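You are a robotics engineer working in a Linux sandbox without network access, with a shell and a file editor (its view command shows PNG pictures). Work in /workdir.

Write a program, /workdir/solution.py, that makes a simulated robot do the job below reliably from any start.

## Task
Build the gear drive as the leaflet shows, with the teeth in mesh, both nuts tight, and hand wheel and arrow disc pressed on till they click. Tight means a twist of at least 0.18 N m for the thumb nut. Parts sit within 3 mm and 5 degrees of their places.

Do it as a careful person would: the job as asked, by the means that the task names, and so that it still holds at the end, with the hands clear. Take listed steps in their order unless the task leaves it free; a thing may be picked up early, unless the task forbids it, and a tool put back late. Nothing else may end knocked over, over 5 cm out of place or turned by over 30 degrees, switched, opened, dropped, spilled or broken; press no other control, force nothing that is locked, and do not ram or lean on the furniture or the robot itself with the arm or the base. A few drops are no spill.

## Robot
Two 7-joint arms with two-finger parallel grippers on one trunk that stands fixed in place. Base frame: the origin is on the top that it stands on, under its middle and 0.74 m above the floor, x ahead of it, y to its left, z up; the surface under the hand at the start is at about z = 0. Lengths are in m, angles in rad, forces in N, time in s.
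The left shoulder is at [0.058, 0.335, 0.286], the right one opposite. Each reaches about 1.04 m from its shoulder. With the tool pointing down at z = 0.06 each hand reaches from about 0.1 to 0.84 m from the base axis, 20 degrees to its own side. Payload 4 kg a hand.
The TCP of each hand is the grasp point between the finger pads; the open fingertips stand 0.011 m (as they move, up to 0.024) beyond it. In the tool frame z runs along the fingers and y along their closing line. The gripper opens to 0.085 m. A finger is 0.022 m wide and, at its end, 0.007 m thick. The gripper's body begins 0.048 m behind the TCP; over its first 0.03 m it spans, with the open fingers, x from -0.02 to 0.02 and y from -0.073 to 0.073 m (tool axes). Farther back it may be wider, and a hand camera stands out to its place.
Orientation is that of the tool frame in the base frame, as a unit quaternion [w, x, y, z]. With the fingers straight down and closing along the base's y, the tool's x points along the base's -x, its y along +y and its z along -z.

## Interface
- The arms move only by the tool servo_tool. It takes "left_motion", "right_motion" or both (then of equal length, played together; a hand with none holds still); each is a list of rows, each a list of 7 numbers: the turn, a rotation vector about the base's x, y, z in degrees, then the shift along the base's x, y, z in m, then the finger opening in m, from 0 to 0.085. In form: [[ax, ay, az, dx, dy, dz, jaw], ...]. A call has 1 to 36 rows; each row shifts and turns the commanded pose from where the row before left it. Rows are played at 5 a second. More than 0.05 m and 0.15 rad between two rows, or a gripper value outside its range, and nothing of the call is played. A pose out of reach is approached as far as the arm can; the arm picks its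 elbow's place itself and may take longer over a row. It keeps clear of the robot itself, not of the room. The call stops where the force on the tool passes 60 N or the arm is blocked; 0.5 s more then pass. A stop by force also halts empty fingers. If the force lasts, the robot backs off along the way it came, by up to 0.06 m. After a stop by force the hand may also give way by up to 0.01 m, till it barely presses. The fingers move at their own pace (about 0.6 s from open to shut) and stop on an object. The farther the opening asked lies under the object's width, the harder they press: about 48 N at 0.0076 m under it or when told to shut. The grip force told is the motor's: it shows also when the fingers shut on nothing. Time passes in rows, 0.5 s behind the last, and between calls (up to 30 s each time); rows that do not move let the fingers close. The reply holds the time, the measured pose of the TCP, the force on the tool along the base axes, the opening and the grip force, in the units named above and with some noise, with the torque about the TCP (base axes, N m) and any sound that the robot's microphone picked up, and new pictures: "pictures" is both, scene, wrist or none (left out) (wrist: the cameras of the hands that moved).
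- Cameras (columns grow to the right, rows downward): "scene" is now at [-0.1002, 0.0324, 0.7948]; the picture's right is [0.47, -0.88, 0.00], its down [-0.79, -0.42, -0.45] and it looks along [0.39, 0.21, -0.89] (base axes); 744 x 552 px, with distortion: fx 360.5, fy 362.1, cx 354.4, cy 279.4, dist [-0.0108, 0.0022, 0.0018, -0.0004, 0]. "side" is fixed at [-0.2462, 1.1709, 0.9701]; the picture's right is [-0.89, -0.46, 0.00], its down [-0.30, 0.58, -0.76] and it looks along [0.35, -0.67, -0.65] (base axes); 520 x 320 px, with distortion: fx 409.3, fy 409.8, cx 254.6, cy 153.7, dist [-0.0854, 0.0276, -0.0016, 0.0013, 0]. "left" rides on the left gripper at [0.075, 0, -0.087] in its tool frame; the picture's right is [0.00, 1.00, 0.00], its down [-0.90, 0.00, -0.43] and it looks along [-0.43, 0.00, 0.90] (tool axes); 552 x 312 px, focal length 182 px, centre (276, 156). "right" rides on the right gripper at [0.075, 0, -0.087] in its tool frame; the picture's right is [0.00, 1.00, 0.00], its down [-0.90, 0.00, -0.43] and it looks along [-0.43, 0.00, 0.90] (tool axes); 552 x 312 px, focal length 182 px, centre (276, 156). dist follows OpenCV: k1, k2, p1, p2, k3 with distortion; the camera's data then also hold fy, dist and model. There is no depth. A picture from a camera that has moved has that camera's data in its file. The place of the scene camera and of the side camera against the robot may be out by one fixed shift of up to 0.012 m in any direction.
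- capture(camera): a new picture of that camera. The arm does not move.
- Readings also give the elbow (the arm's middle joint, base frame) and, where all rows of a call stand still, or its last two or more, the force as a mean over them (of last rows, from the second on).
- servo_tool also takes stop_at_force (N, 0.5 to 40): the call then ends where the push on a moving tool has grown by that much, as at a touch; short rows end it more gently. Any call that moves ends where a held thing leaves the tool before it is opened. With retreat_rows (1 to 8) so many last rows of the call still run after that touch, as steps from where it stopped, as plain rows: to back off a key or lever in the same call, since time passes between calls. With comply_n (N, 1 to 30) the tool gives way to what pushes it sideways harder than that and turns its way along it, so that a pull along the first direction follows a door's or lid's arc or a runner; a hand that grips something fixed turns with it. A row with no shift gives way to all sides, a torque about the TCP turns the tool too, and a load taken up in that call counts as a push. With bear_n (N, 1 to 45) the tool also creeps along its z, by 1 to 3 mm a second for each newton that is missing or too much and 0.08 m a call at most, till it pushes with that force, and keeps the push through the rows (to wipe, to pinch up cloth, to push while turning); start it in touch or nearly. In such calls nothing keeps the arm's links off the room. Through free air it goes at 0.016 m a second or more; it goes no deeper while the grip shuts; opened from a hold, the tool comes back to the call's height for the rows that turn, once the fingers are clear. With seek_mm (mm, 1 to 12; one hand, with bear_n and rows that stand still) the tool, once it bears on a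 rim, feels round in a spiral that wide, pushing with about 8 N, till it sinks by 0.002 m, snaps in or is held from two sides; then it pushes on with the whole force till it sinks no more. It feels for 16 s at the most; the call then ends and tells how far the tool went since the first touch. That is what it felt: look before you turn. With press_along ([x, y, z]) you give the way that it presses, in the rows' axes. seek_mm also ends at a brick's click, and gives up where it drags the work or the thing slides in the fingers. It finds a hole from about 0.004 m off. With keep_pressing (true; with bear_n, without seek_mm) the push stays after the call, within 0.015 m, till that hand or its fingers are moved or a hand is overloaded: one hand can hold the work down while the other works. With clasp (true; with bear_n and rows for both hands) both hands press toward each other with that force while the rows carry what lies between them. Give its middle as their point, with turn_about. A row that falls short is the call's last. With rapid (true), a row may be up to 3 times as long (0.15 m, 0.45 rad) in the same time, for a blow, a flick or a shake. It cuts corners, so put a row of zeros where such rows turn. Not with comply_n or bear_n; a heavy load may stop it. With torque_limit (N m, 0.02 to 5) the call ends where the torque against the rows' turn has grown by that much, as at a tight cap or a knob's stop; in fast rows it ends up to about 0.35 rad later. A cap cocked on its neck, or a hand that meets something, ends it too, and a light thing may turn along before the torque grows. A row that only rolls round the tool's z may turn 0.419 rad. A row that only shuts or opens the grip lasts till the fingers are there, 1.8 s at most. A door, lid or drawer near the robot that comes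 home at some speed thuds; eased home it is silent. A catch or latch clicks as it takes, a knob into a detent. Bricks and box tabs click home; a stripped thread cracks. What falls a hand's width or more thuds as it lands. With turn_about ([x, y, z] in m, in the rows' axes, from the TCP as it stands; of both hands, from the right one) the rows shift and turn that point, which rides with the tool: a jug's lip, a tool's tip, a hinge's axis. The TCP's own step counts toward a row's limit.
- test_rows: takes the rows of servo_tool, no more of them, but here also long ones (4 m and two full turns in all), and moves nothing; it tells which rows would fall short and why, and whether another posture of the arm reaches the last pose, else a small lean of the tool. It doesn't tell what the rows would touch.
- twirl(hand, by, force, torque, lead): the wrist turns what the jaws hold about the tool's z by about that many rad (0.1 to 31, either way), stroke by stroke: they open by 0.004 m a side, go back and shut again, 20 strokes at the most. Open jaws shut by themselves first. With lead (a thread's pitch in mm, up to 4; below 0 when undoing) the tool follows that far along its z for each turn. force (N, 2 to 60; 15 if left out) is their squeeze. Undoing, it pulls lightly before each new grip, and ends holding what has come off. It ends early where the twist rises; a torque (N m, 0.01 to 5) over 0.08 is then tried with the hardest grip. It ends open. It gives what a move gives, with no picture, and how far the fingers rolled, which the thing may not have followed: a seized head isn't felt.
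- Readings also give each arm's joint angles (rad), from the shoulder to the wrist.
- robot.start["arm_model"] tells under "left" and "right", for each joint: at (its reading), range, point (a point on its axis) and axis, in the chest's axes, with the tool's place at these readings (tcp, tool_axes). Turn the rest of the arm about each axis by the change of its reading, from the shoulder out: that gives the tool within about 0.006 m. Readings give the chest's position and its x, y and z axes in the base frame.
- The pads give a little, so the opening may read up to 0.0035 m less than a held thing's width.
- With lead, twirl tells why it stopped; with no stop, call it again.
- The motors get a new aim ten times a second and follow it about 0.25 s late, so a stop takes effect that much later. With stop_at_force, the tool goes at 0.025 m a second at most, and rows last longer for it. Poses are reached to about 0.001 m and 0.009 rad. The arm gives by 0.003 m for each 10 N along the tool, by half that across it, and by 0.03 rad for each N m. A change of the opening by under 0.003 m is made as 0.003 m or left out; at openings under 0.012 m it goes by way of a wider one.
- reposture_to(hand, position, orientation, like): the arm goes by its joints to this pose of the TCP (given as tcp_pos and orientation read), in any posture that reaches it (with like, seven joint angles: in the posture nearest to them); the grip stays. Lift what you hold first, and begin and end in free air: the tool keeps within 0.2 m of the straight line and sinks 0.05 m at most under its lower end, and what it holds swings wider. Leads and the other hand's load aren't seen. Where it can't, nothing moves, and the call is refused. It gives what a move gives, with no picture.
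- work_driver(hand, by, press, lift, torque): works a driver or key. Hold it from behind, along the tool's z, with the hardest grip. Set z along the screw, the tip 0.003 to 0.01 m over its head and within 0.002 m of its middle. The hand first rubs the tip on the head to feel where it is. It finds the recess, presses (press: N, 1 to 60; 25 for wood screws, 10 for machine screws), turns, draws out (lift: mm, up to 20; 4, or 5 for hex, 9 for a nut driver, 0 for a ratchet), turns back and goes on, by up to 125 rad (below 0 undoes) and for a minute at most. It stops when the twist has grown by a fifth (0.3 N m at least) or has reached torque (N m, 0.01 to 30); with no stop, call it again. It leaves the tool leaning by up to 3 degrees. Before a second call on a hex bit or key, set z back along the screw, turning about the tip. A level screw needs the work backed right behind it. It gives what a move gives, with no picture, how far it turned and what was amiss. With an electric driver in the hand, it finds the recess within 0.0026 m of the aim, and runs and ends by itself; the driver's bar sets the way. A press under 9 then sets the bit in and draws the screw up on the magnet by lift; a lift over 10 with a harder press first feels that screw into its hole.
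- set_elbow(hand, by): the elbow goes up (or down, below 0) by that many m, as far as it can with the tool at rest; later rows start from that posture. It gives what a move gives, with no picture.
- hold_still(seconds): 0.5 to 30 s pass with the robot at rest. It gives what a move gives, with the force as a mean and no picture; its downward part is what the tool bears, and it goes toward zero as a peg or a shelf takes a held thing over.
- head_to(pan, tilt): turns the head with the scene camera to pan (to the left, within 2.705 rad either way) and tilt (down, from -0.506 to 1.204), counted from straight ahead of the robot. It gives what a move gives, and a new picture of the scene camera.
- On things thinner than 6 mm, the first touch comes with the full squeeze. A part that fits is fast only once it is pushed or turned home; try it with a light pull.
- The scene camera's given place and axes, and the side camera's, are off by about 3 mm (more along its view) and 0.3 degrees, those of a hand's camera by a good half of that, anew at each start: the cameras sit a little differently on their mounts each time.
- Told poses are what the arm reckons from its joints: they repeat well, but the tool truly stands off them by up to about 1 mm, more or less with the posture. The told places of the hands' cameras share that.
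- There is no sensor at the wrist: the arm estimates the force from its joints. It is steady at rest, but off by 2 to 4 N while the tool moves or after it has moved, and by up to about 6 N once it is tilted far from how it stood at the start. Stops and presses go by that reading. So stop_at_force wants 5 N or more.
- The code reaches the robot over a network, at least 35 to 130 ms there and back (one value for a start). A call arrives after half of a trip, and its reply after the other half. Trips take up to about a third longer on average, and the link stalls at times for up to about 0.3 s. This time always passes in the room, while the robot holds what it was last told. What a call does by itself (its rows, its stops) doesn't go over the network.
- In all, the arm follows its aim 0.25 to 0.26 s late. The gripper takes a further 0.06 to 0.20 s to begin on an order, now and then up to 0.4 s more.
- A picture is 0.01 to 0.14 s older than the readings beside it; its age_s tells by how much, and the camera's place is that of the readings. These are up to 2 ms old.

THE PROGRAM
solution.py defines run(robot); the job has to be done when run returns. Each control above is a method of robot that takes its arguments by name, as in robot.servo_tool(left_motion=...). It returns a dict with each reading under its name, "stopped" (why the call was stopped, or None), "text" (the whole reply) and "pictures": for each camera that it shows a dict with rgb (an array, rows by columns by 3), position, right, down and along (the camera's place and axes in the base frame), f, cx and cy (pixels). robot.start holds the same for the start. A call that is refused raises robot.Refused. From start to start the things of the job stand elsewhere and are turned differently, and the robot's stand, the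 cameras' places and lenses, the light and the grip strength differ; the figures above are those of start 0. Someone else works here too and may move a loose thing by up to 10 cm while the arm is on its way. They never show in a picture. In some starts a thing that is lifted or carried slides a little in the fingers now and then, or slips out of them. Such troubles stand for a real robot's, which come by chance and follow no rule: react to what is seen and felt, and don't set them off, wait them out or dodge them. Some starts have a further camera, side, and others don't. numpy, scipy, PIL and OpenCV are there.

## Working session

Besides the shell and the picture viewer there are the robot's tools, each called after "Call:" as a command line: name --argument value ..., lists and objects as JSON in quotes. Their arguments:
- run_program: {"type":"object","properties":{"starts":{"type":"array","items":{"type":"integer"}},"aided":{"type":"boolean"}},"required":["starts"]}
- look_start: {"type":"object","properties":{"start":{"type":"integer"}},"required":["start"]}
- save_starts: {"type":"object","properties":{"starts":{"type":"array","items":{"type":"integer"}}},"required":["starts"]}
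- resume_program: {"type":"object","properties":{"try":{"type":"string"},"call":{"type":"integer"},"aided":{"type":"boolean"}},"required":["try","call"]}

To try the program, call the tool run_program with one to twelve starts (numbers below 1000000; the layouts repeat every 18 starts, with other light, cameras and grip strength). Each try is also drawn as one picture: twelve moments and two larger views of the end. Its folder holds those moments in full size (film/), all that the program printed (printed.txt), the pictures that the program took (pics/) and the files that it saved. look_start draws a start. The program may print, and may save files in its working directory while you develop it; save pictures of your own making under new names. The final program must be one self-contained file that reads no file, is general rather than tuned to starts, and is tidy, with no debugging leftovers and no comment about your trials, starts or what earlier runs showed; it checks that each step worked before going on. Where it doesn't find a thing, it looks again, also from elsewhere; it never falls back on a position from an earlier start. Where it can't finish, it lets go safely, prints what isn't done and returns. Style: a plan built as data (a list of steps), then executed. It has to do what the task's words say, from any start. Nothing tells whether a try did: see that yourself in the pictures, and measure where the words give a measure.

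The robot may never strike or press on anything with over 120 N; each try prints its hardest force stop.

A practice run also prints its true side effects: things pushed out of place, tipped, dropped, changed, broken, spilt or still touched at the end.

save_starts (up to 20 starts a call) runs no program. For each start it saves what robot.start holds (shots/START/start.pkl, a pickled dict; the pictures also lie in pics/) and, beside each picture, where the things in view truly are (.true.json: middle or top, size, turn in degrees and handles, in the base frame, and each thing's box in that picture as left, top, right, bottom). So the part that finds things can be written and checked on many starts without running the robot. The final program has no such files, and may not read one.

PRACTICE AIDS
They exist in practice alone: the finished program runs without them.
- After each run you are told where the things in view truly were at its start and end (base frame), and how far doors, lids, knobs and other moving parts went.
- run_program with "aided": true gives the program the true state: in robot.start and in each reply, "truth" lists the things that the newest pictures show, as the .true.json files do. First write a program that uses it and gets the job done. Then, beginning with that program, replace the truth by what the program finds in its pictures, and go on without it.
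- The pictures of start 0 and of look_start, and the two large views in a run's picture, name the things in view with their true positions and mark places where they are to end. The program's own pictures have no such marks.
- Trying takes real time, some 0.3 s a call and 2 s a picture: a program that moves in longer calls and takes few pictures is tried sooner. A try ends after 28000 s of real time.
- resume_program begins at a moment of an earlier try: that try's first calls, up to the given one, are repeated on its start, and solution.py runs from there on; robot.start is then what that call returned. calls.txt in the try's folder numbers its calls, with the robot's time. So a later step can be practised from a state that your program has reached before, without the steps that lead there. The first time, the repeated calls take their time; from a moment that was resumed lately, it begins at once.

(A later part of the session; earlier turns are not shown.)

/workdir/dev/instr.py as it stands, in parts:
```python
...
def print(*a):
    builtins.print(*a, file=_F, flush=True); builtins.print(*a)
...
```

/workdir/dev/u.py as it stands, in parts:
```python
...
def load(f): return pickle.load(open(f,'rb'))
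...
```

Call:
run_program --starts '[1000,1001,1002,1003,1004,1005,1006,1007,1008,1009,1010,1011]' --aided false

```text
start 1000: the program ran to its end; ended at 891 s after 485 calls; force stops 0; side effects: none; picture: runs/034_start1000/film.png
truly, at the start (base frame, m): gear drive bed middle [0.283, 0.049, 0.031], turned 159.0 degrees; red pinion middle [0.415, 0.28, 0.03], turned -90.0 degrees; yellow double gear middle [0.33, 0.2, 0.015], turned -90.0 degrees; green double gear middle [0.325, 0.282, 0.015], turned -90.0 degrees; blue gear middle [0.415, 0.202, 0.02], turned -90.0 degrees; short spacer middle [0.154, 0.296, 0.005], turned 41.0 degrees; short spacer middle [0.195, 0.318, 0.005], turned 48.0 degrees; tall spacer middle [0.106, 0.234, 0.01], turned 170.0 degrees; bridge bar middle [0.345, -0.346, 0.016], turned 0.0 degrees; thumb nut middle [0.162, -0.277, 0.008], turned -1.0 degrees; thumb nut middle [0.22, -0.276, 0.013], turned -84.0 degrees; orange hand wheel middle [0.444, -0.288, 0.02], turned 18.0 degrees; black arrow disc middle [0.35, -0.277, 0.011], turned 14.0 degrees; gear drive leaflet middle [0.595, -0.02, 0.133], turned -90.0 degrees; gear tray middle [0.33, 0.24, 0.006], turned -90.0 degrees; fittings tray middle [0.345, -0.29, 0.007], turned -90.0 degrees
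truly, at the end (base frame, m): gear drive bed middle [0.282, 0.049, 0.031], turned 160.0 degrees; red pinion middle [0.339, 0.029, 0.037], turned -104.0 degrees; yellow double gear middle [0.301, 0.043, 0.022], turned -60.0 degrees; green double gear middle [0.263, 0.057, 0.032], turned -33.0 degrees; blue gear middle [0.226, 0.071, 0.047], turned -85.0 degrees; short spacer middle [0.263, 0.057, 0.017], turned 2.0 degrees; short spacer middle [0.301, 0.042, 0.036], turned 45.0 degrees; tall spacer middle [0.226, 0.071, 0.022], turned 168.0 degrees; bridge bar middle [0.283, 0.05, 0.046], turned -21.0 degrees; thumb nut middle [0.179, 0.088, 0.056], turned -17.0 degrees; thumb nut middle [0.385, 0.011, 0.056], turned -49.0 degrees; orange hand wheel middle [0.339, 0.029, 0.067], turned 160.0 degrees; black arrow disc middle [0.226, 0.071, 0.058], turned 159.0 degrees; teal t-shirt middle [0.292, 0.538, 0.044], its own corners (two of the hem, then the upper outer ends) [[0.198, 0.53, 0.003], [0.302, 0.556, 0.002], [0.211, 0.409, 0.012], [0.223, 0.597, 0.001]], the middle of its top edge [0.402, 0.506, 0.005], 12% lying open
The gear drive is built.

start 1001: the program ran to its end; ended at 867 s after 467 calls; force stops 0; side effects: none; picture: runs/034_start1001/film.png
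truly, at the start (base frame, m): gear drive bed middle [0.271, 0.047, 0.031], turned 0.0 degrees; red pinion middle [0.415, 0.38, 0.03], turned -90.0 degrees; yellow double gear middle [0.33, 0.3, 0.015], turned -90.0 degrees; green double gear middle [0.325, 0.382, 0.015], turned -90.0 degrees; blue gear middle [0.415, 0.302, 0.02], turned -90.0 degrees; short spacer middle [0.232, 0.316, 0.01], turned -9.0 degrees; short spacer middle [0.172, 0.38, 0.005], turned -118.0 degrees; tall spacer middle [0.111, 0.271, 0.01], turned -83.0 degrees; bridge bar middle [0.345, -0.246, 0.016], turned 0.0 degrees; thumb nut middle [0.131, -0.152, 0.008], turned -109.0 degrees; thumb nut middle [0.085, -0.207, 0.008], turned -52.0 degrees; orange hand wheel middle [0.425, -0.155, 0.02], turned -90.0 degrees; black arrow disc middle [0.302, -0.151, 0.011], turned -82.0 degrees; gear drive leaflet middle [0.595, 0.08, 0.133], turned -90.0 degrees; fittings tray middle [0.345, -0.19, 0.007], turned -90.0 degrees; gear tray middle [0.33, 0.34, 0.006], turned -90.0 degrees
truly, at the end (base frame, m): gear drive bed middle [0.27, 0.048, 0.031], turned -1.0 degrees; red pinion middle [0.21, 0.049, 0.037], turned -175.0 degrees; yellow double gear middle [0.251, 0.048, 0.022], turned -41.0 degrees; green double gear middle [0.29, 0.047, 0.032], turned -157.0 degrees; blue gear middle [0.33, 0.047, 0.047], turned -52.0 degrees; short spacer middle [0.251, 0.048, 0.036], turned -28.0 degrees; short spacer middle [0.291, 0.047, 0.017], turned -82.0 degrees; tall spacer middle [0.33, 0.047, 0.022], turned -101.0 degrees; bridge bar middle [0.27, 0.047, 0.046], turned -1.0 degrees; thumb nut middle [0.16, 0.049, 0.056], turned -127.0 degrees; thumb nut middle [0.38, 0.046, 0.056], turned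 -14.0 degrees; orange hand wheel middle [0.21, 0.049, 0.067], turned -1.0 degrees; black arrow disc middle [0.33, 0.047, 0.058], turned -1.0 degrees; teal t-shirt middle [0.292, 0.638, 0.044], its own corners (two of the hem, then the upper outer ends) [[0.198, 0.63, 0.003], [0.302, 0.656, 0.002], [0.211, 0.509, 0.012], [0.223, 0.697, 0.001]], the middle of its top edge [0.402, 0.606, 0.005], 12% lying open
mount the tall spacer at +60 mm: the tall spacer is not where it was
The gear drive is built.

start 1002: the program ran to its end; ended at 853 s after 459 calls; force stops 0; side effects: none; picture: runs/034_start1002/film.png
truly, at the start (base frame, m): gear drive bed middle [0.306, -0.159, 0.031], turned 7.0 degrees; red pinion middle [0.415, 0.23, 0.03], turned -90.0 degrees; yellow double gear middle [0.33, 0.15, 0.015], turned -90.0 degrees; green double gear middle [0.325, 0.232, 0.015], turned -90.0 degrees; blue gear middle [0.415, 0.152, 0.02], turned -90.0 degrees; short spacer middle [0.155, 0.124, 0.005], turned -162.0 degrees; short spacer middle [0.125, 0.222, 0.005], turned 139.0 degrees; tall spacer middle [0.081, 0.167, 0.01], turned -28.0 degrees; bridge bar middle [0.345, -0.396, 0.016], turned 0.0 degrees; thumb nut middle [0.113, -0.252, 0.008], turned 138.0 degrees; thumb nut middle [0.24, -0.293, 0.013], turned 101.0 degrees; orange hand wheel middle [0.408, -0.329, 0.02], turned 49.0 degrees; black arrow disc middle [0.324, -0.271, 0.011], turned 138.0 degrees; gear drive leaflet middle [0.599, -0.051, 0.133], turned -91.0 degrees; fittings tray middle [0.345, -0.34, 0.007], turned -90.0 degrees; gear tray middle [0.33, 0.19, 0.006], turned -90.0 degrees
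truly, at the end (base frame, m): gear drive bed middle [0.306, -0.158, 0.031], turned 6.0 degrees; red pinion middle [0.247, -0.165, 0.037], turned -149.0 degrees; yellow double gear middle [0.287, -0.16, 0.022], turned -134.0 degrees; green double gear middle [0.326, -0.156, 0.032], turned -162.0 degrees; blue gear middle [0.366, -0.152, 0.047], turned -55.0 degrees; short spacer middle [0.326, -0.156, 0.017], turned 114.0 degrees; short spacer middle [0.286, -0.16, 0.036], turned -89.0 degrees; tall spacer middle [0.366, -0.151, 0.022], turned -22.0 degrees; bridge bar middle [0.306, -0.158, 0.046], turned 6.0 degrees; thumb nut middle [0.415, -0.146, 0.056], turned 61.0 degrees; thumb nut middle [0.197, -0.171, 0.056], turned 46.0 degrees; orange hand wheel middle [0.247, -0.165, 0.067], turned 4.0 degrees; black arrow disc middle [0.366, -0.152, 0.058], turned 7.0 degrees; teal t-shirt middle [0.292, 0.488, 0.044], its own corners (two of the hem, then the upper outer ends) [[0.198, 0.48, 0.003], [0.302, 0.506, 0.002], [0.211, 0.359, 0.012], [0.223, 0.547, 0.001]], the middle of its top edge [0.402, 0.456, 0.005], 12% lying open
The gear drive is built.

start 1003: the program ran to its end; ended at 891 s after 505 calls; force stops 0; side effects: none; picture: runs/034_start1003/film.png
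truly, at the start (base frame, m): gear drive bed middle [0.303, -0.161, 0.031], turned -13.0 degrees; red pinion middle [0.415, 0.18, 0.03], turned -90.0 degrees; yellow double gear middle [0.33, 0.1, 0.015], turned -90.0 degrees; green double gear middle [0.325, 0.182, 0.015], turned -90.0 degrees; blue gear middle [0.415, 0.102, 0.02], turned -90.0 degrees; short spacer middle [0.173, 0.177, 0.005], turned -66.0 degrees; short spacer middle [0.235, 0.235, 0.005], turned -11.0 degrees; tall spacer middle [0.111, 0.19, 0.01], turned -175.0 degrees; bridge bar middle [0.332, -0.431, 0.016], turned 1.0 degrees; thumb nut middle [0.21, -0.334, 0.013], turned -159.0 degrees; thumb nut middle [0.148, -0.392, 0.008], turned 68.0 degrees; orange hand wheel middle [0.407, -0.369, 0.02], turned -137.0 degrees; black arrow disc middle [0.329, -0.36, 0.011], turned -147.0 degrees; gear drive leaflet middle [0.588, -0.124, 0.133], turned -89.0 degrees; gear tray middle [0.33, 0.14, 0.006], turned -90.0 degrees; fittings tray middle [0.331, -0.375, 0.007], turned -89.0 degrees
truly, at the end (base frame, m): gear drive bed middle [0.303, -0.16, 0.031], turned -13.0 degrees; red pinion middle [0.244, -0.146, 0.037], turned -85.0 degrees; yellow double gear middle [0.284, -0.156, 0.022], turned -42.0 degrees; green double gear middle [0.323, -0.165, 0.032], turned -31.0 degrees; blue gear middle [0.362, -0.174, 0.047], turned -76.0 degrees; short spacer middle [0.323, -0.165, 0.017], turned -134.0 degrees; tall spacer middle [0.362, -0.175, 0.022], turned -161.0 degrees; bridge bar middle [0.303, -0.16, 0.046], turned -13.0 degrees; thumb nut middle [0.196, -0.135, 0.056], turned 170.0 degrees; thumb nut middle [0.41, -0.186, 0.056], turned -91.0 degrees; orange hand wheel middle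 [0.244, -0.146, 0.067], turned -13.0 degrees; black arrow disc middle [0.362, -0.174, 0.058], turned -12.0 degrees; teal t-shirt middle [0.292, 0.438, 0.044], its own corners (two of the hem, then the upper outer ends) [[0.198, 0.43, 0.003], [0.302, 0.456, 0.002], [0.211, 0.309, 0.012], [0.223, 0.497, 0.001]], the middle of its top edge [0.402, 0.406, 0.005], 12% lying open
The gear drive is built.

start 1004: the program ran to its end; ended at 843 s after 471 calls; force stops 0; side effects: none; picture: runs/034_start1004/film.png
truly, at the start (base frame, m): gear drive bed middle [0.326, 0.012, 0.031], turned 9.0 degrees; red pinion middle [0.415, 0.28, 0.03], turned -90.0 degrees; yellow double gear middle [0.33, 0.2, 0.015], turned -90.0 degrees; green double gear middle [0.325, 0.282, 0.015], turned -90.0 degrees; blue gear middle [0.415, 0.202, 0.02], turned -90.0 degrees; short spacer middle [0.051, 0.163, 0.005], turned -32.0 degrees; short spacer middle [0.228, 0.257, 0.01], turned 137.0 degrees; tall spacer middle [0.164, 0.171, 0.01], turned 30.0 degrees; bridge bar middle [0.345, -0.346, 0.016], turned 0.0 degrees; thumb nut middle [0.191, -0.214, 0.008], turned -147.0 degrees; thumb nut middle [0.237, -0.3, 0.013], turned 9.0 degrees; orange hand wheel middle [0.364, -0.245, 0.02], turned 13.0 degrees; black arrow disc middle [0.286, -0.226, 0.011], turned 79.0 degrees; gear drive leaflet middle [0.599, -0.075, 0.133], turned -90.0 degrees; gear tray middle [0.33, 0.24, 0.006], turned -90.0 degrees; fittings tray middle [0.345, -0.29, 0.007], turned -90.0 degrees
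truly, at the end (base frame, m): gear drive bed middle [0.325, 0.013, 0.031], turned 8.0 degrees; red pinion middle [0.266, 0.005, 0.037], turned -99.0 degrees; yellow double gear middle [0.306, 0.011, 0.022], turned -143.0 degrees; green double gear middle [0.345, 0.016, 0.032], turned -9.0 degrees; blue gear middle [0.385, 0.022, 0.047], turned -54.0 degrees; short spacer middle [0.306, 0.01, 0.036], turned 145.0 degrees; tall spacer middle [0.384, 0.022, 0.022], turned 39.0 degrees; bridge bar middle [0.325, 0.013, 0.046], turned 8.0 degrees; thumb nut middle [0.434, 0.029, 0.056], turned -154.0 degrees; thumb nut middle [0.216, -0.003, 0.056], turned -1.0 degrees; orange hand wheel middle [0.266, 0.005, 0.067], turned 8.0 degrees; black arrow disc middle [0.385, 0.022, 0.058], turned 8.0 degrees; teal t-shirt middle [0.292, 0.538, 0.044], its own corners (two of the hem, then the upper outer ends) [[0.198, 0.53, 0.003], [0.302, 0.556, 0.002], [0.211, 0.409, 0.012], [0.223, 0.597, 0.001]], the middle of its top edge [0.402, 0.506, 0.005], 12% lying open
The gear drive is built.

start 1005: the program ran to its end; ended at 785 s after 405 calls; force stops 0; side effects: none; picture: runs/034_start1005/film.png
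truly, at the start (base frame, m): gear drive bed middle [0.338, -0.145, 0.031], turned -13.0 degrees; red pinion middle [0.415, 0.18, 0.03], turned -90.0 degrees; yellow double gear middle [0.33, 0.1, 0.015], turned -90.0 degrees; green double gear middle [0.325, 0.182, 0.015], turned -90.0 degrees; blue gear middle [0.415, 0.102, 0.02], turned -90.0 degrees; short spacer middle [0.221, 0.235, 0.005], turned -83.0 degrees; short spacer middle [0.141, 0.085, 0.005], turned -31.0 degrees; tall spacer middle [0.077, 0.125, 0.01], turned -26.0 degrees; bridge bar middle [0.345, -0.446, 0.016], turned 0.0 degrees; thumb nut middle [0.176, -0.347, 0.008], turned -75.0 degrees; thumb nut middle [0.25, -0.388, 0.013], turned -90.0 degrees; orange hand wheel middle [0.425, -0.355, 0.02], turned -90.0 degrees; black arrow disc middle [0.309, -0.385, 0.011], turned -65.0 degrees; fittings tray middle [0.345, -0.39, 0.007], turned -90.0 degrees; gear drive leaflet middle [0.602, -0.108, 0.133], turned -90.0 degrees; gear tray middle [0.33, 0.14, 0.006], turned -90.0 degrees
truly, at the end (base frame, m): gear drive bed middle [0.338, -0.145, 0.031], turned -13.0 degrees; red pinion middle [0.279, -0.131, 0.037], turned -85.0 degrees; yellow double gear middle [0.318, -0.14, 0.022], turned -42.0 degrees; green double gear middle [0.357, -0.149, 0.032], turned -32.0 degrees; blue gear middle [0.396, -0.159, 0.047], turned -74.0 degrees; short spacer middle [0.357, -0.149, 0.017], turned -63.0 degrees; tall spacer middle [0.396, -0.159, 0.022], turned -21.0 degrees; bridge bar middle [0.337, -0.144, 0.046], turned -14.0 degrees; thumb nut middle [0.231, -0.119, 0.056], turned -140.0 degrees; thumb nut middle [0.445, -0.17, 0.056], turned -47.0 degrees; orange hand wheel middle [0.279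, -0.131, 0.067], turned -14.0 degrees; black arrow disc middle [0.396, -0.159, 0.058], turned -16.0 degrees; teal t-shirt middle [0.292, 0.438, 0.044], its own corners (two of the hem, then the upper outer ends) [[0.198, 0.43, 0.003], [0.302, 0.456, 0.002], [0.211, 0.309, 0.012], [0.223, 0.497, 0.001]], the middle of its top edge [0.402, 0.406, 0.005], 12% lying open
The gear drive is built.

start 1006: the program ran to its end; ended at 1029 s after 582 calls; force stops 0; side effects: none; picture: runs/034_start1006/film.png
truly, at the start (base frame, m): gear drive bed middle [0.317, 0.247, 0.031], turned -61.0 degrees; red pinion middle [0.633, 0.4, 0.03], turned -135.0 degrees; yellow double gear middle [0.516, 0.403, 0.015], turned -135.0 degrees; green double gear middle [0.571, 0.465, 0.015], turned -135.0 degrees; blue gear middle [0.578, 0.344, 0.02], turned -135.0 degrees; short spacer middle [0.496, 0.541, 0.01], turned -35.0 degrees; short spacer middle [0.336, 0.538, 0.005], turned -140.0 degrees; tall spacer middle [0.348, 0.619, 0.01], turned -176.0 degrees; bridge bar middle [0.141, 0.006, 0.016], turned -45.0 degrees; thumb nut middle [0.06, 0.192, 0.008], turned 125.0 degrees; thumb nut middle [0.158, 0.164, 0.013], turned 18.0 degrees; orange hand wheel middle [0.262, 0.014, 0.02], turned -135.0 degrees; black arrow disc middle [0.171, 0.085, 0.011], turned -50.0 degrees; gear drive leaflet middle [0.548, 0.06, 0.133], turned -135.0 degrees; fittings tray middle [0.18, 0.046, 0.007], turned -135.0 degrees; gear tray middle [0.544, 0.431, 0.006], turned -135.0 degrees
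truly, at the end (base frame, m): gear drive bed middle [0.317, 0.247, 0.031], turned -61.0 degrees; red pinion middle [0.288, 0.3, 0.037], turned -140.0 degrees; yellow double gear middle [0.307, 0.265, 0.022], turned -69.0 degrees; green double gear middle [0.326, 0.23, 0.032], turned -92.0 degrees; blue gear middle [0.346, 0.195, 0.047], turned -115.0 degrees; short spacer middle [0.307, 0.265, 0.036], turned -42.0 degrees; short spacer middle [0.327, 0.23, 0.017], turned 158.0 degrees; tall spacer middle [0.346, 0.195, 0.022], turned 176.0 degrees; bridge bar middle [0.317, 0.246, 0.046], turned -61.0 degrees; thumb nut middle [0.264, 0.344, 0.056], turned 45.0 degrees; thumb nut middle [0.37, 0.151, 0.056], turned 86.0 degrees; orange hand wheel middle [0.288, 0.3, 0.067], turned -62.0 degrees; black arrow disc middle [0.346, 0.195, 0.058], turned -61.0 degrees
The gear drive is built.

start 1007: the program ran to its end; ended at 843 s after 442 calls; force stops 0; side effects: none; picture: runs/034_start1007/film.png
truly, at the start (base frame, m): gear drive bed middle [0.296, -0.16, 0.031], turned 161.0 degrees; red pinion middle [0.415, 0.18, 0.03], turned -90.0 degrees; yellow double gear middle [0.33, 0.1, 0.015], turned -90.0 degrees; green double gear middle [0.325, 0.182, 0.015], turned -90.0 degrees; blue gear middle [0.415, 0.102, 0.02], turned -90.0 degrees; short spacer middle [0.231, 0.236, 0.005], turned 159.0 degrees; short spacer middle [0.136, 0.136, 0.005], turned 88.0 degrees; tall spacer middle [0.099, 0.106, 0.01], turned 143.0 degrees; bridge bar middle [0.345, -0.446, 0.016], turned 0.0 degrees; thumb nut middle [0.152, -0.31, 0.008], turned 146.0 degrees; orange hand wheel middle [0.457, -0.376, 0.02], turned -146.0 degrees;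 black arrow disc middle [0.322, -0.344, 0.011], turned 77.0 degrees; gear drive leaflet middle [0.595, -0.12, 0.133], turned -90.0 degrees; fittings tray middle [0.345, -0.39, 0.007], turned -90.0 degrees; gear tray middle [0.33, 0.14, 0.006], turned -90.0 degrees
truly, at the end (base frame, m): gear drive bed middle [0.296, -0.159, 0.031], turned 160.0 degrees; red pinion middle [0.353, -0.179, 0.037], turned -92.0 degrees; yellow double gear middle [0.315, -0.166, 0.022], turned -49.0 degrees; green double gear middle [0.277, -0.152, 0.032], turned -38.0 degrees; blue gear middle [0.239, -0.139, 0.047], turned -81.0 degrees; short spacer middle [0.314, -0.166, 0.036], turned -130.0 degrees; short spacer middle [0.277, -0.153, 0.017], turned 15.0 degrees; tall spacer middle [0.239, -0.139, 0.022], turned 124.0 degrees; bridge bar middle [0.296, -0.159, 0.046], turned -19.0 degrees; thumb nut middle [0.4, -0.196, 0.056], turned 127.0 degrees; thumb nut middle [0.192, -0.122, 0.056], turned 166.0 degrees; orange hand wheel middle [0.353, -0.179, 0.067], turned 160.0 degrees; black arrow disc middle [0.239, -0.139, 0.058], turned 160.0 degrees; teal t-shirt middle [0.292, 0.438, 0.044], its own corners (two of the hem, then the upper outer ends) [[0.198, 0.43, 0.003], [0.302, 0.456, 0.002], [0.211, 0.309, 0.012], [0.223, 0.497, 0.001]], the middle of its top edge [0.402, 0.406, 0.005], 12% lying open; fittings tray middle [0.345, -0.39, 0.007], turned -90.0 degrees
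The gear drive is built.

start 1008: the program ran to its end; ended at 891 s after 503 calls; force stops 0; side effects: none; picture: runs/034_start1008/film.png
truly, at the start (base frame, m): gear drive bed middle [0.303, 0.323, 0.031], turned -154.0 degrees; red pinion middle [0.415, 0.58, 0.03], turned -90.0 degrees; yellow double gear middle [0.33, 0.5, 0.015], turned -90.0 degrees; green double gear middle [0.325, 0.582, 0.015], turned -90.0 degrees; blue gear middle [0.415, 0.502, 0.02], turned -90.0 degrees; short spacer middle [0.154, 0.49, 0.005], turned 146.0 degrees; short spacer middle [0.138, 0.541, 0.005], turned 74.0 degrees; tall spacer middle [0.22, 0.602, 0.015], turned 107.0 degrees; bridge bar middle [0.345, -0.046, 0.016], turned 0.0 degrees; thumb nut middle [0.125, -0.029, 0.008], turned -85.0 degrees; thumb nut middle [0.116, 0.079, 0.008], turned -99.0 degrees; orange hand wheel middle [0.453, 0.075, 0.02], turned -157.0 degrees; black arrow disc middle [0.35, 0.022, 0.011], turned 0.0 degrees; teal t-shirt middle [0.292, 0.838, 0.044], its own corners (two of the hem, then the upper outer ends) [[0.198, 0.83, 0.003], [0.302, 0.856, 0.002], [0.211, 0.709, 0.012], [0.223, 0.897, 0.001]], the middle of its top edge [0.402, 0.806, 0.005], 12% lying open; fittings tray middle [0.345, 0.01, 0.007], turned -90.0 degrees; gear tray middle [0.33, 0.54, 0.006], turned -90.0 degrees
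truly, at the end (base frame, m): gear drive bed middle [0.302, 0.323, 0.031], turned -154.0 degrees; red pinion middle [0.356, 0.35, 0.037], turned -75.0 degrees; yellow double gear middle [0.32, 0.332, 0.022], turned -111.0 degrees; green double gear middle [0.284, 0.315, 0.032], turned -108.0 degrees; blue gear middle [0.248, 0.297, 0.047], turned -38.0 degrees; short spacer middle [0.321, 0.332, 0.036], turned 141.0 degrees; short spacer middle [0.284, 0.315, 0.017], turned -26.0 degrees; tall spacer middle [0.248, 0.297, 0.022], turned 115.0 degrees; bridge bar middle [0.303, 0.324, 0.046], turned 26.0 degrees; thumb nut middle [0.203, 0.275, 0.056], turned -95.0 degrees; thumb nut middle [0.401, 0.371, 0.056], turned -161.0 degrees; orange hand wheel middle [0.356, 0.35, 0.067], turned -154.0 degrees; black arrow disc middle [0.248, 0.297, 0.058], turned -154.0 degrees; teal t-shirt middle [0.292, 0.838, 0.044], its own corners (two of the hem, then the upper outer ends) [[0.198, 0.83, 0.003], [0.302, 0.856, 0.002], [0.211, 0.709, 0.012], [0.223, 0.897, 0.001]], the middle of its top edge [0.402, 0.806, 0.005], 12% lying open; gear tray middle [0.33, 0.54, 0.006], turned -90.0 degrees
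press the arrow disc at +60 mm: the right arm was stopped on its way (stopped in row 3 (right hand): the held thing left the tool; the commanded pose is now the measured one)
The gear drive is built.

start 1009: the program ran to its end; ended at 846 s after 454 calls; force stops 0; side effects: none; picture: runs/034_start1009/film.png
truly, at the start (base frame, m): gear drive bed middle [0.253, -0.028, 0.031], turned -91.0 degrees; red pinion middle [0.415, 0.28, 0.03], turned -90.0 degrees; yellow double gear middle [0.33, 0.2, 0.015], turned -90.0 degrees; green double gear middle [0.325, 0.282, 0.015], turned -90.0 degrees; blue gear middle [0.415, 0.202, 0.02], turned -90.0 degrees; short spacer middle [0.141, 0.163, 0.005], turned -114.0 degrees; short spacer middle [0.052, 0.199, 0.005], turned -53.0 degrees; tall spacer middle [0.159, 0.215, 0.01], turned 15.0 degrees; bridge bar middle [0.345, -0.346, 0.016], turned 0.0 degrees; thumb nut middle [0.136, -0.23, 0.008], turned 148.0 degrees; thumb nut middle [0.152, -0.319, 0.008], turned -85.0 degrees; orange hand wheel middle [0.449, -0.227, 0.02], turned -51.0 degrees; black arrow disc middle [0.345, -0.252, 0.011], turned 29.0 degrees; gear tray middle [0.33, 0.24, 0.006], turned -90.0 degrees; gear drive leaflet middle [0.6, -0.028, 0.133], turned -91.0 degrees; fittings tray middle [0.345, -0.29, 0.007], turned -90.0 degrees
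truly, at the end (base frame, m): gear drive bed middle [0.253, -0.027, 0.031], turned -91.0 degrees; red pinion middle [0.254, 0.032, 0.037], turned -162.0 degrees; yellow double gear middle [0.253, -0.008, 0.022], turned -84.0 degrees; green double gear middle [0.253, -0.048, 0.032], turned -113.0 degrees; blue gear middle [0.252, -0.088, 0.047], turned -150.0 degrees; short spacer middle [0.253, -0.047, 0.017], turned -24.0 degrees; short spacer middle [0.254, -0.007, 0.036], turned -131.0 degrees; tall spacer middle [0.253, -0.088, 0.022], turned 51.0 degrees; bridge bar middle [0.253, -0.028, 0.046], turned -91.0 degrees; thumb nut middle [0.252, -0.137, 0.056], turned -141.0 degrees; thumb nut middle [0.255, 0.082, 0.056], turned -164.0 degrees; orange hand wheel middle [0.254, 0.032, 0.067], turned -93.0 degrees; black arrow disc middle [0.252, -0.088, 0.058], turned -90.0 degrees; teal t-shirt middle [0.292, 0.538, 0.044], its own corners (two of the hem, then the upper outer ends) [[0.198, 0.53, 0.003], [0.302, 0.556, 0.002], [0.211, 0.409, 0.012], [0.223, 0.597, 0.001]], the middle of its top edge [0.402, 0.506, 0.005], 12% lying open
The gear drive is built.

start 1010: the program ran to its end; ended at 1021 s after 547 calls; force stops 0; side effects: none; picture: runs/034_start1010/film.png
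truly, at the start (base frame, m): gear drive bed middle [0.28, 0.299, 0.031], turned -2.0 degrees; red pinion middle [0.415, 0.58, 0.03], turned -90.0 degrees; yellow double gear middle [0.33, 0.5, 0.015], turned -90.0 degrees; green double gear middle [0.325, 0.582, 0.015], turned -90.0 degrees; blue gear middle [0.415, 0.502, 0.02], turned -90.0 degrees; short spacer middle [0.194, 0.482, 0.005], turned 177.0 degrees; short spacer middle [0.176, 0.552, 0.005], turned -79.0 degrees; tall spacer middle [0.081, 0.496, 0.01], turned -170.0 degrees; bridge bar middle [0.345, -0.046, 0.016], turned 0.0 degrees; thumb nut middle [0.109, 0.054, 0.008], turned 137.0 degrees; thumb nut middle [0.248, 0.091, 0.014], turned 163.0 degrees; orange hand wheel middle [0.437, 0.059, 0.02], turned -49.0 degrees; black arrow disc middle [0.333, 0.045, 0.011], turned -90.0 degrees; fittings tray middle [0.345, 0.01, 0.007], turned -90.0 degrees; gear tray middle [0.33, 0.54, 0.006], turned -90.0 degrees; gear drive leaflet middle [0.602, 0.266, 0.133], turned -89.0 degrees
truly, at the end (base frame, m): gear drive bed middle [0.28, 0.299, 0.031], turned -2.0 degrees; red pinion middle [0.22, 0.3, 0.037], turned 148.0 degrees; yellow double gear middle [0.26, 0.299, 0.022], turned -164.0 degrees; green double gear middle [0.299, 0.298, 0.032], turned -138.0 degrees; blue gear middle [0.34, 0.298, 0.047], turned -63.0 degrees; short spacer middle [0.26, 0.3, 0.036], turned 175.0 degrees; short spacer middle [0.3, 0.299, 0.017], turned -61.0 degrees; tall spacer middle [0.34, 0.298, 0.022], turned 152.0 degrees; bridge bar middle [0.28, 0.299, 0.046], turned -1.0 degrees; thumb nut middle [0.17, 0.302, 0.056], turned 118.0 degrees; thumb nut middle [0.39, 0.296, 0.056], turned 67.0 degrees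; orange hand wheel middle [0.22, 0.3, 0.067], turned -1.0 degrees; black arrow disc middle [0.34, 0.298, 0.058], turned -1.0 degrees; teal t-shirt middle [0.292, 0.838, 0.044], its own corners (two of the hem, then the upper outer ends) [[0.198, 0.83, 0.003], [0.302, 0.856, 0.002], [0.211, 0.709, 0.012], [0.223, 0.897, 0.001]], the middle of its top edge [0.402, 0.806, 0.005], 12% lying open; gear tray middle [0.33, 0.54, 0.006], turned -90.0 degrees
The gear drive is built.

start 1011: the program ran to its end; ended at 961 s after 570 calls; force stops 0; side effects: none; picture: runs/034_start1011/film.png
truly, at the start (base frame, m): gear drive bed middle [0.247, 0.044, 0.031], turned -171.0 degrees; red pinion middle [0.415, 0.28, 0.03], turned -90.0 degrees; yellow double gear middle [0.33, 0.2, 0.015], turned -90.0 degrees; green double gear middle [0.325, 0.282, 0.015], turned -90.0 degrees; blue gear middle [0.415, 0.202, 0.02], turned -90.0 degrees; short spacer middle [0.158, 0.168, 0.005], turned 147.0 degrees; short spacer middle [0.235, 0.211, 0.01], turned 39.0 degrees; tall spacer middle [0.127, 0.238, 0.01], turned -151.0 degrees; bridge bar middle [0.345, -0.346, 0.016], turned 0.0 degrees; thumb nut middle [0.09, -0.208, 0.008], turned 119.0 degrees; thumb nut middle [0.194, -0.204, 0.01], turned 78.0 degrees; orange hand wheel middle [0.417, -0.275, 0.02], turned 69.0 degrees; black arrow disc middle [0.32, -0.221, 0.011], turned -113.0 degrees; gear drive leaflet middle [0.59, 0.046, 0.133], turned -91.0 degrees; gear tray middle [0.33, 0.24, 0.006], turned -90.0 degrees; fittings tray middle [0.345, -0.29, 0.007], turned -90.0 degrees
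truly, at the end (base frame, m): gear drive bed middle [0.247, 0.045, 0.031], turned -171.0 degrees; red pinion middle [0.306, 0.055, 0.037], turned -171.0 degrees; yellow double gear middle [0.267, 0.048, 0.022], turned -135.0 degrees; green double gear middle [0.227, 0.042, 0.032], turned -12.0 degrees; blue gear middle [0.188, 0.036, 0.047], turned -50.0 degrees; short spacer middle [0.227, 0.042, 0.017], turned -132.0 degrees; short spacer middle [0.266, 0.048, 0.036], turned 66.0 degrees; tall spacer middle [0.187, 0.035, 0.022], turned -34.0 degrees; bridge bar middle [0.246, 0.045, 0.046], turned 9.0 degrees; thumb nut middle [0.355, 0.062, 0.056], turned 145.0 degrees; thumb nut middle [0.138, 0.027, 0.056], turned 132.0 degrees; orange hand wheel middle [0.306, 0.055, 0.067], turned -170.0 degrees; black arrow disc middle [0.188, 0.036, 0.058], turned -171.0 degrees; teal t-shirt middle [0.292, 0.538, 0.044], its own corners (two of the hem, then the upper outer ends) [[0.198, 0.53, 0.003], [0.302, 0.556, 0.002], [0.211, 0.409, 0.012], [0.223, 0.597, 0.001]], the middle of its top edge [0.402, 0.506, 0.005], 12% lying open
The gear drive is built.
```

```bash
cd /workdir; cmp solution.py dev/final_034.py && echo same; ls runs/034_start1005 runs/034_start1005/film; ls runs/034_start1005/pics | head -8; ls runs/034_start1005/pics | wc -l; head -12 runs/034_start1005/calls.txt | cut -c1-250; grep -c "" runs/034_start1005/calls.txt
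```

```text
same
runs/034_start1005:
calls.txt
film
film.png
pics
printed.txt
solution.py

runs/034_start1005/film:
00_0s.png
01_33s.png
02_71s.png
03_98s.png
04_142s.png
05_178s.png
06_250s.png
07_320s.png
08_443s.png
09_548s.png
10_715s.png
11_785s.png
000_left.json
000_left.png
000_right.json
000_right.png
000_scene.json
000_scene.png
000_side.json
000_side.png
166
1 1.2 s test_rows
2 9.0 s servo_tool
3 13.1 s reposture_to
4 13.2 s test_rows
5 17.3 s servo_tool
6 17.4 s capture
7 17.7 s capture
8 17.9 s capture
9 32.6 s test_rows
10 37.6 s servo_tool
11 37.8 s capture
12 39.8 s test_rows
405
```

View /workdir/runs/034_start1005/film.png

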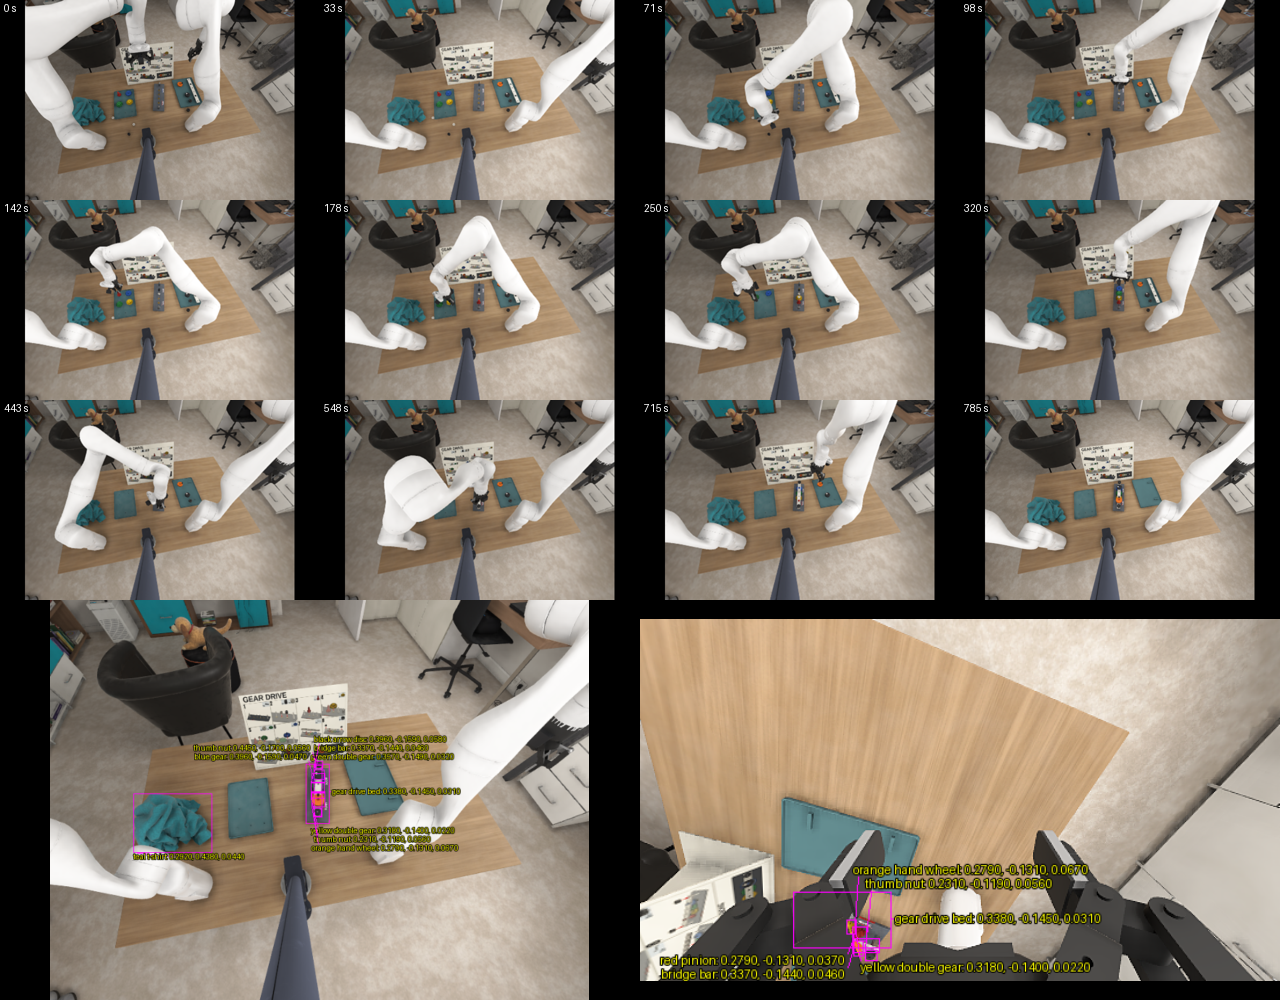

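```bash
cd /workdir; python - <<'E'
import json,glob,numpy as np,cv2
beds={1000:(.282,.049,160),1001:(.27,.048,-1),1002:(.306,-.158,6),1003:(.303,-.16,-13),1004:(.325,.013,8),1005:(.338,-.145,-13),1006:(.317,.247,-61),1007:(.296,-.159,160),1008:(.302,.323,-154),1009:(.253,-.027,-91),1010:(.28,.299,-2),1011:(.247,.045,-171)}
def near(s):
    out=[]
    for f in sorted(glob.glob(f'runs/034_start{s}/pics/*.json')):
        if 'scene' in f or 'side' in f or 'true' in f: continue
        d=json.load(open(f))
        p=np.array([*beds[s][:2],0.04])-d['position']
        z=p@d['along']; u=p@d['right']/z*182+276; v=p@d['down']/z*182+156
        if z>0 and np.linalg.norm(p)<0.26 and 60<u<490 and 10<v<300: out.append((f[:-4]+'png',u,v))
    return out
rows=[]
for s in (1003,1004,1005):
    n=near(s); print(s,[x[0].split('/')[-1] for x in n])
tiles=[]
for s in beds:
    f,u,v=near(s)[-1]
    im=cv2.imread(f); cv2.putText(im,f'{s} {f.split("/")[-1]}',(5,15),0,0.5,(0,0,255),1); tiles.append(im)
cv2.imwrite('tmp/ends.png',np.vstack([np.hstack(tiles[i:i+3]) for i in range(0,12,3)]))
E
```

```text
1003 ['012_right.png', '016_right.png', '020_right.png', '024_right.png', '027_right.png', '048_right.png', '054_right.png', '073_right.png', '079_right.png', '097_right.png', '103_right.png', '120_right.png', '126_right.png', '144_right.png', '149_right.png', '166_right.png', '172_right.png', '188_right.png', '194_right.png', '213_right.png', '218_right.png', '224_left.png', '227_left.png', '230_left.png', '233_left.png', '236_left.png', '252_left.png', '258_left.png', '262_left.png', '348_left.png', '387_right.png', '496_right.png', '514_right.png', '519_right.png', '525_right.png', '541_right.png', '546_right.png', '552_right.png']
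1004 ['014_right.png', '017_right.png', '021_right.png', '025_right.png', '028_right.png', '047_right.png', '053_right.png', '072_right.png', '078_right.png', '096_right.png', '102_right.png', '119_right.png', '125_right.png', '142_right.png', '148_right.png', '165_right.png', '170_right.png', '187_right.png', '192_right.png', '209_right.png', '214_right.png', '220_left.png', '223_left.png', '226_left.png', '230_left.png', '233_left.png', '250_left.png', '255_left.png', '261_left.png', '351_left.png', '368_left.png', '373_left.png', '378_left.png', '463_left.png', '479_left.png', '484_left.png', '491_left.png', '506_left.png', '511_left.png', '518_left.png']
1005 ['015_right.png', '018_right.png', '022_right.png', '026_right.png', '029_right.png', '050_right.png', '056_right.png', '075_right.png', '081_right.png', '099_right.png', '105_right.png', '122_right.png', '128_right.png', '146_right.png', '151_right.png', '168_right.png', '174_right.png', '190_right.png', '196_right.png', '213_right.png', '219_right.png', '224_left.png', '228_left.png', '231_left.png', '234_left.png', '237_left.png', '264_left.png', '321_left.png', '337_left.png', '342_left.png', '347_left.png', '395_left.png', '414_right.png', '419_right.png', '425_right.png', '441_right.png', '446_right.png', '452_right.png']
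```

View /workdir/tmp/ends.png

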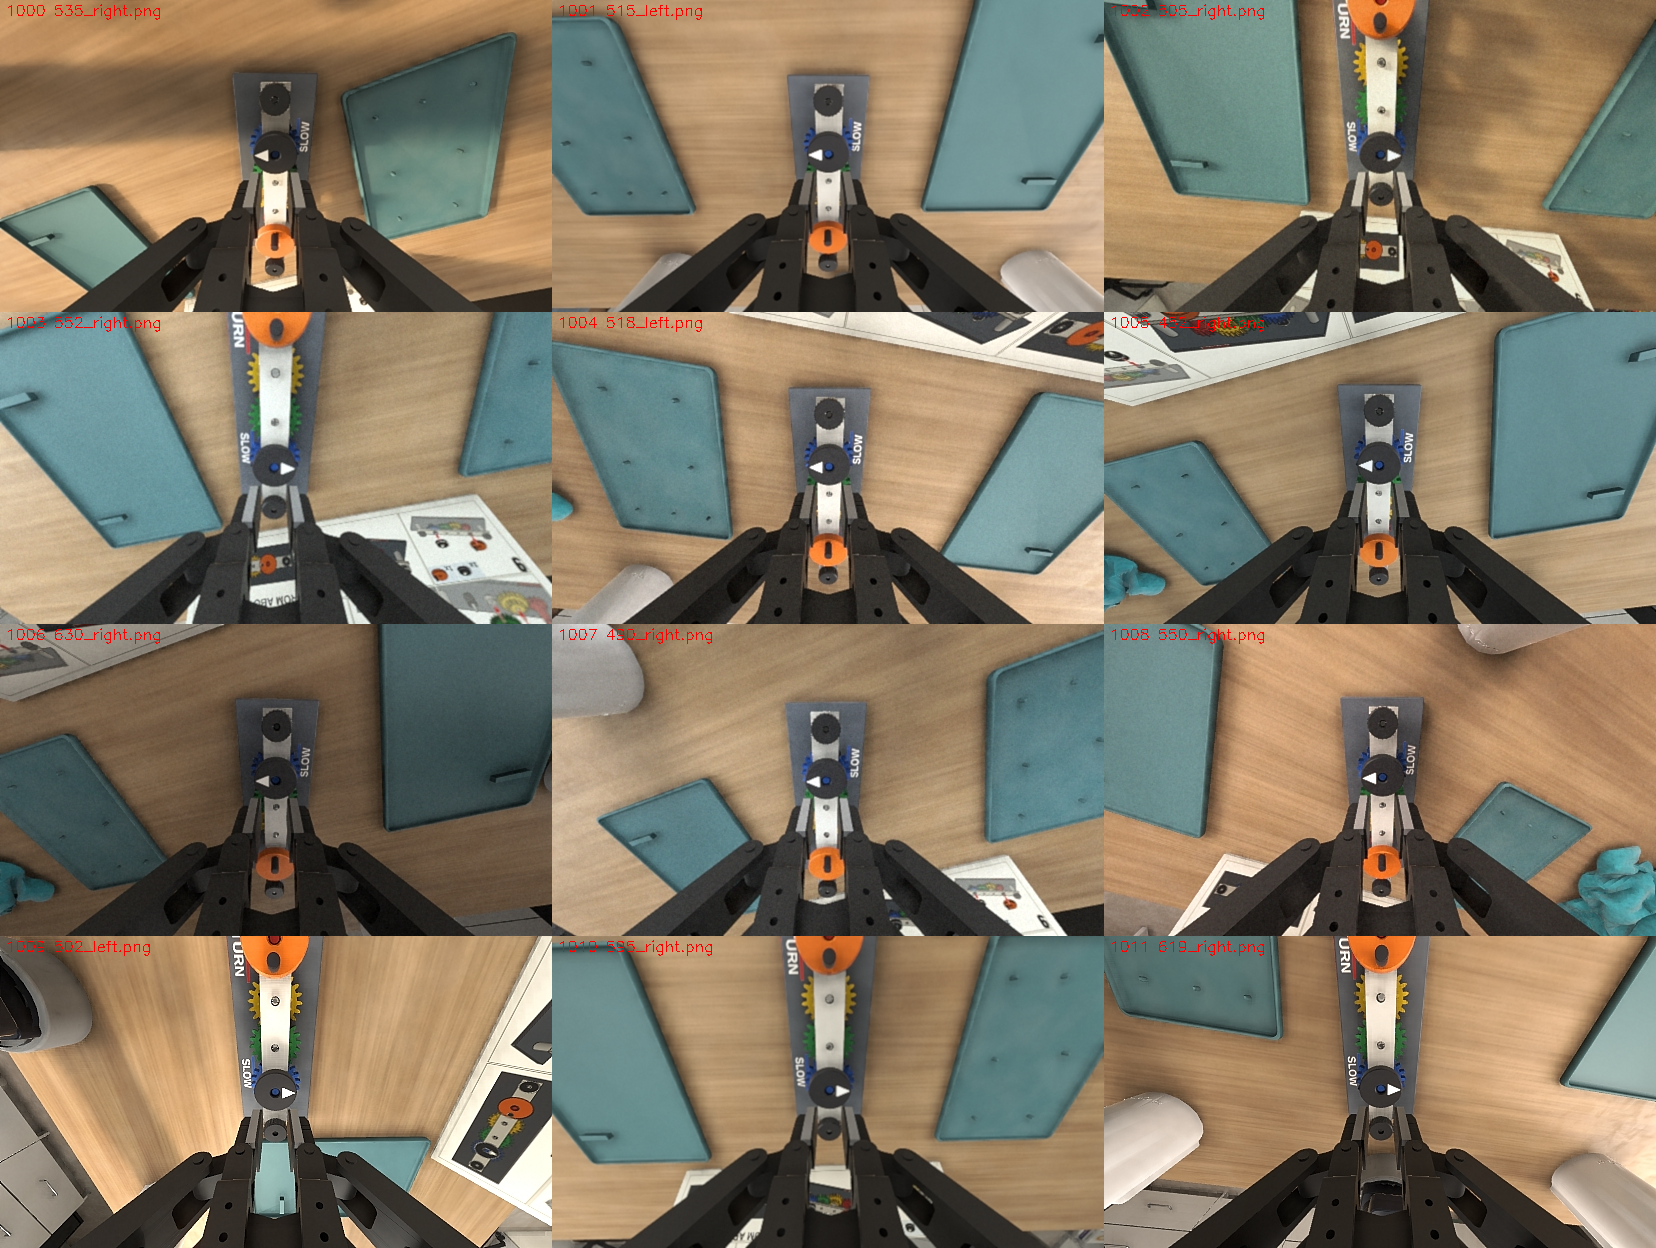

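```bash
cd /workdir; python - <<'E'
import cv2,numpy as np
L={1003:['054','149','194'],1004:['053','148','192'],1005:['056','151','196']}
rows=[]
for s,ns in L.items():
    r=[]
    for n in ns:
        im=cv2.imread(f'runs/034_start{s}/pics/{n}_right.png')[:, 156:396]
        im=cv2.resize(im,None,fx=1.5,fy=1.5,interpolation=cv2.INTER_CUBIC); cv2.putText(im,f'{s} {n}',(5,15),0,0.5,(0,0,255),1); r.append(im)
    rows.append(np.hstack(r))
cv2.imwrite('tmp/sp.png',np.vstack(rows))
E
for s in 1003 1006 1010 1011; do echo $s; cat runs/034_start$s/printed.txt; done; grep -h -v -E "s (servo_tool|test_rows|capture)$" runs/034_start10*/calls.txt | awk '{$1="";$2="";print}' | sort | uniq -c
```

```text
1003
The gear drive is built.
1006
The gear drive is built.
1010
The gear drive is built.
1011
The gear drive is built.
     20   s reposture_to
     24   s set_elbow
```

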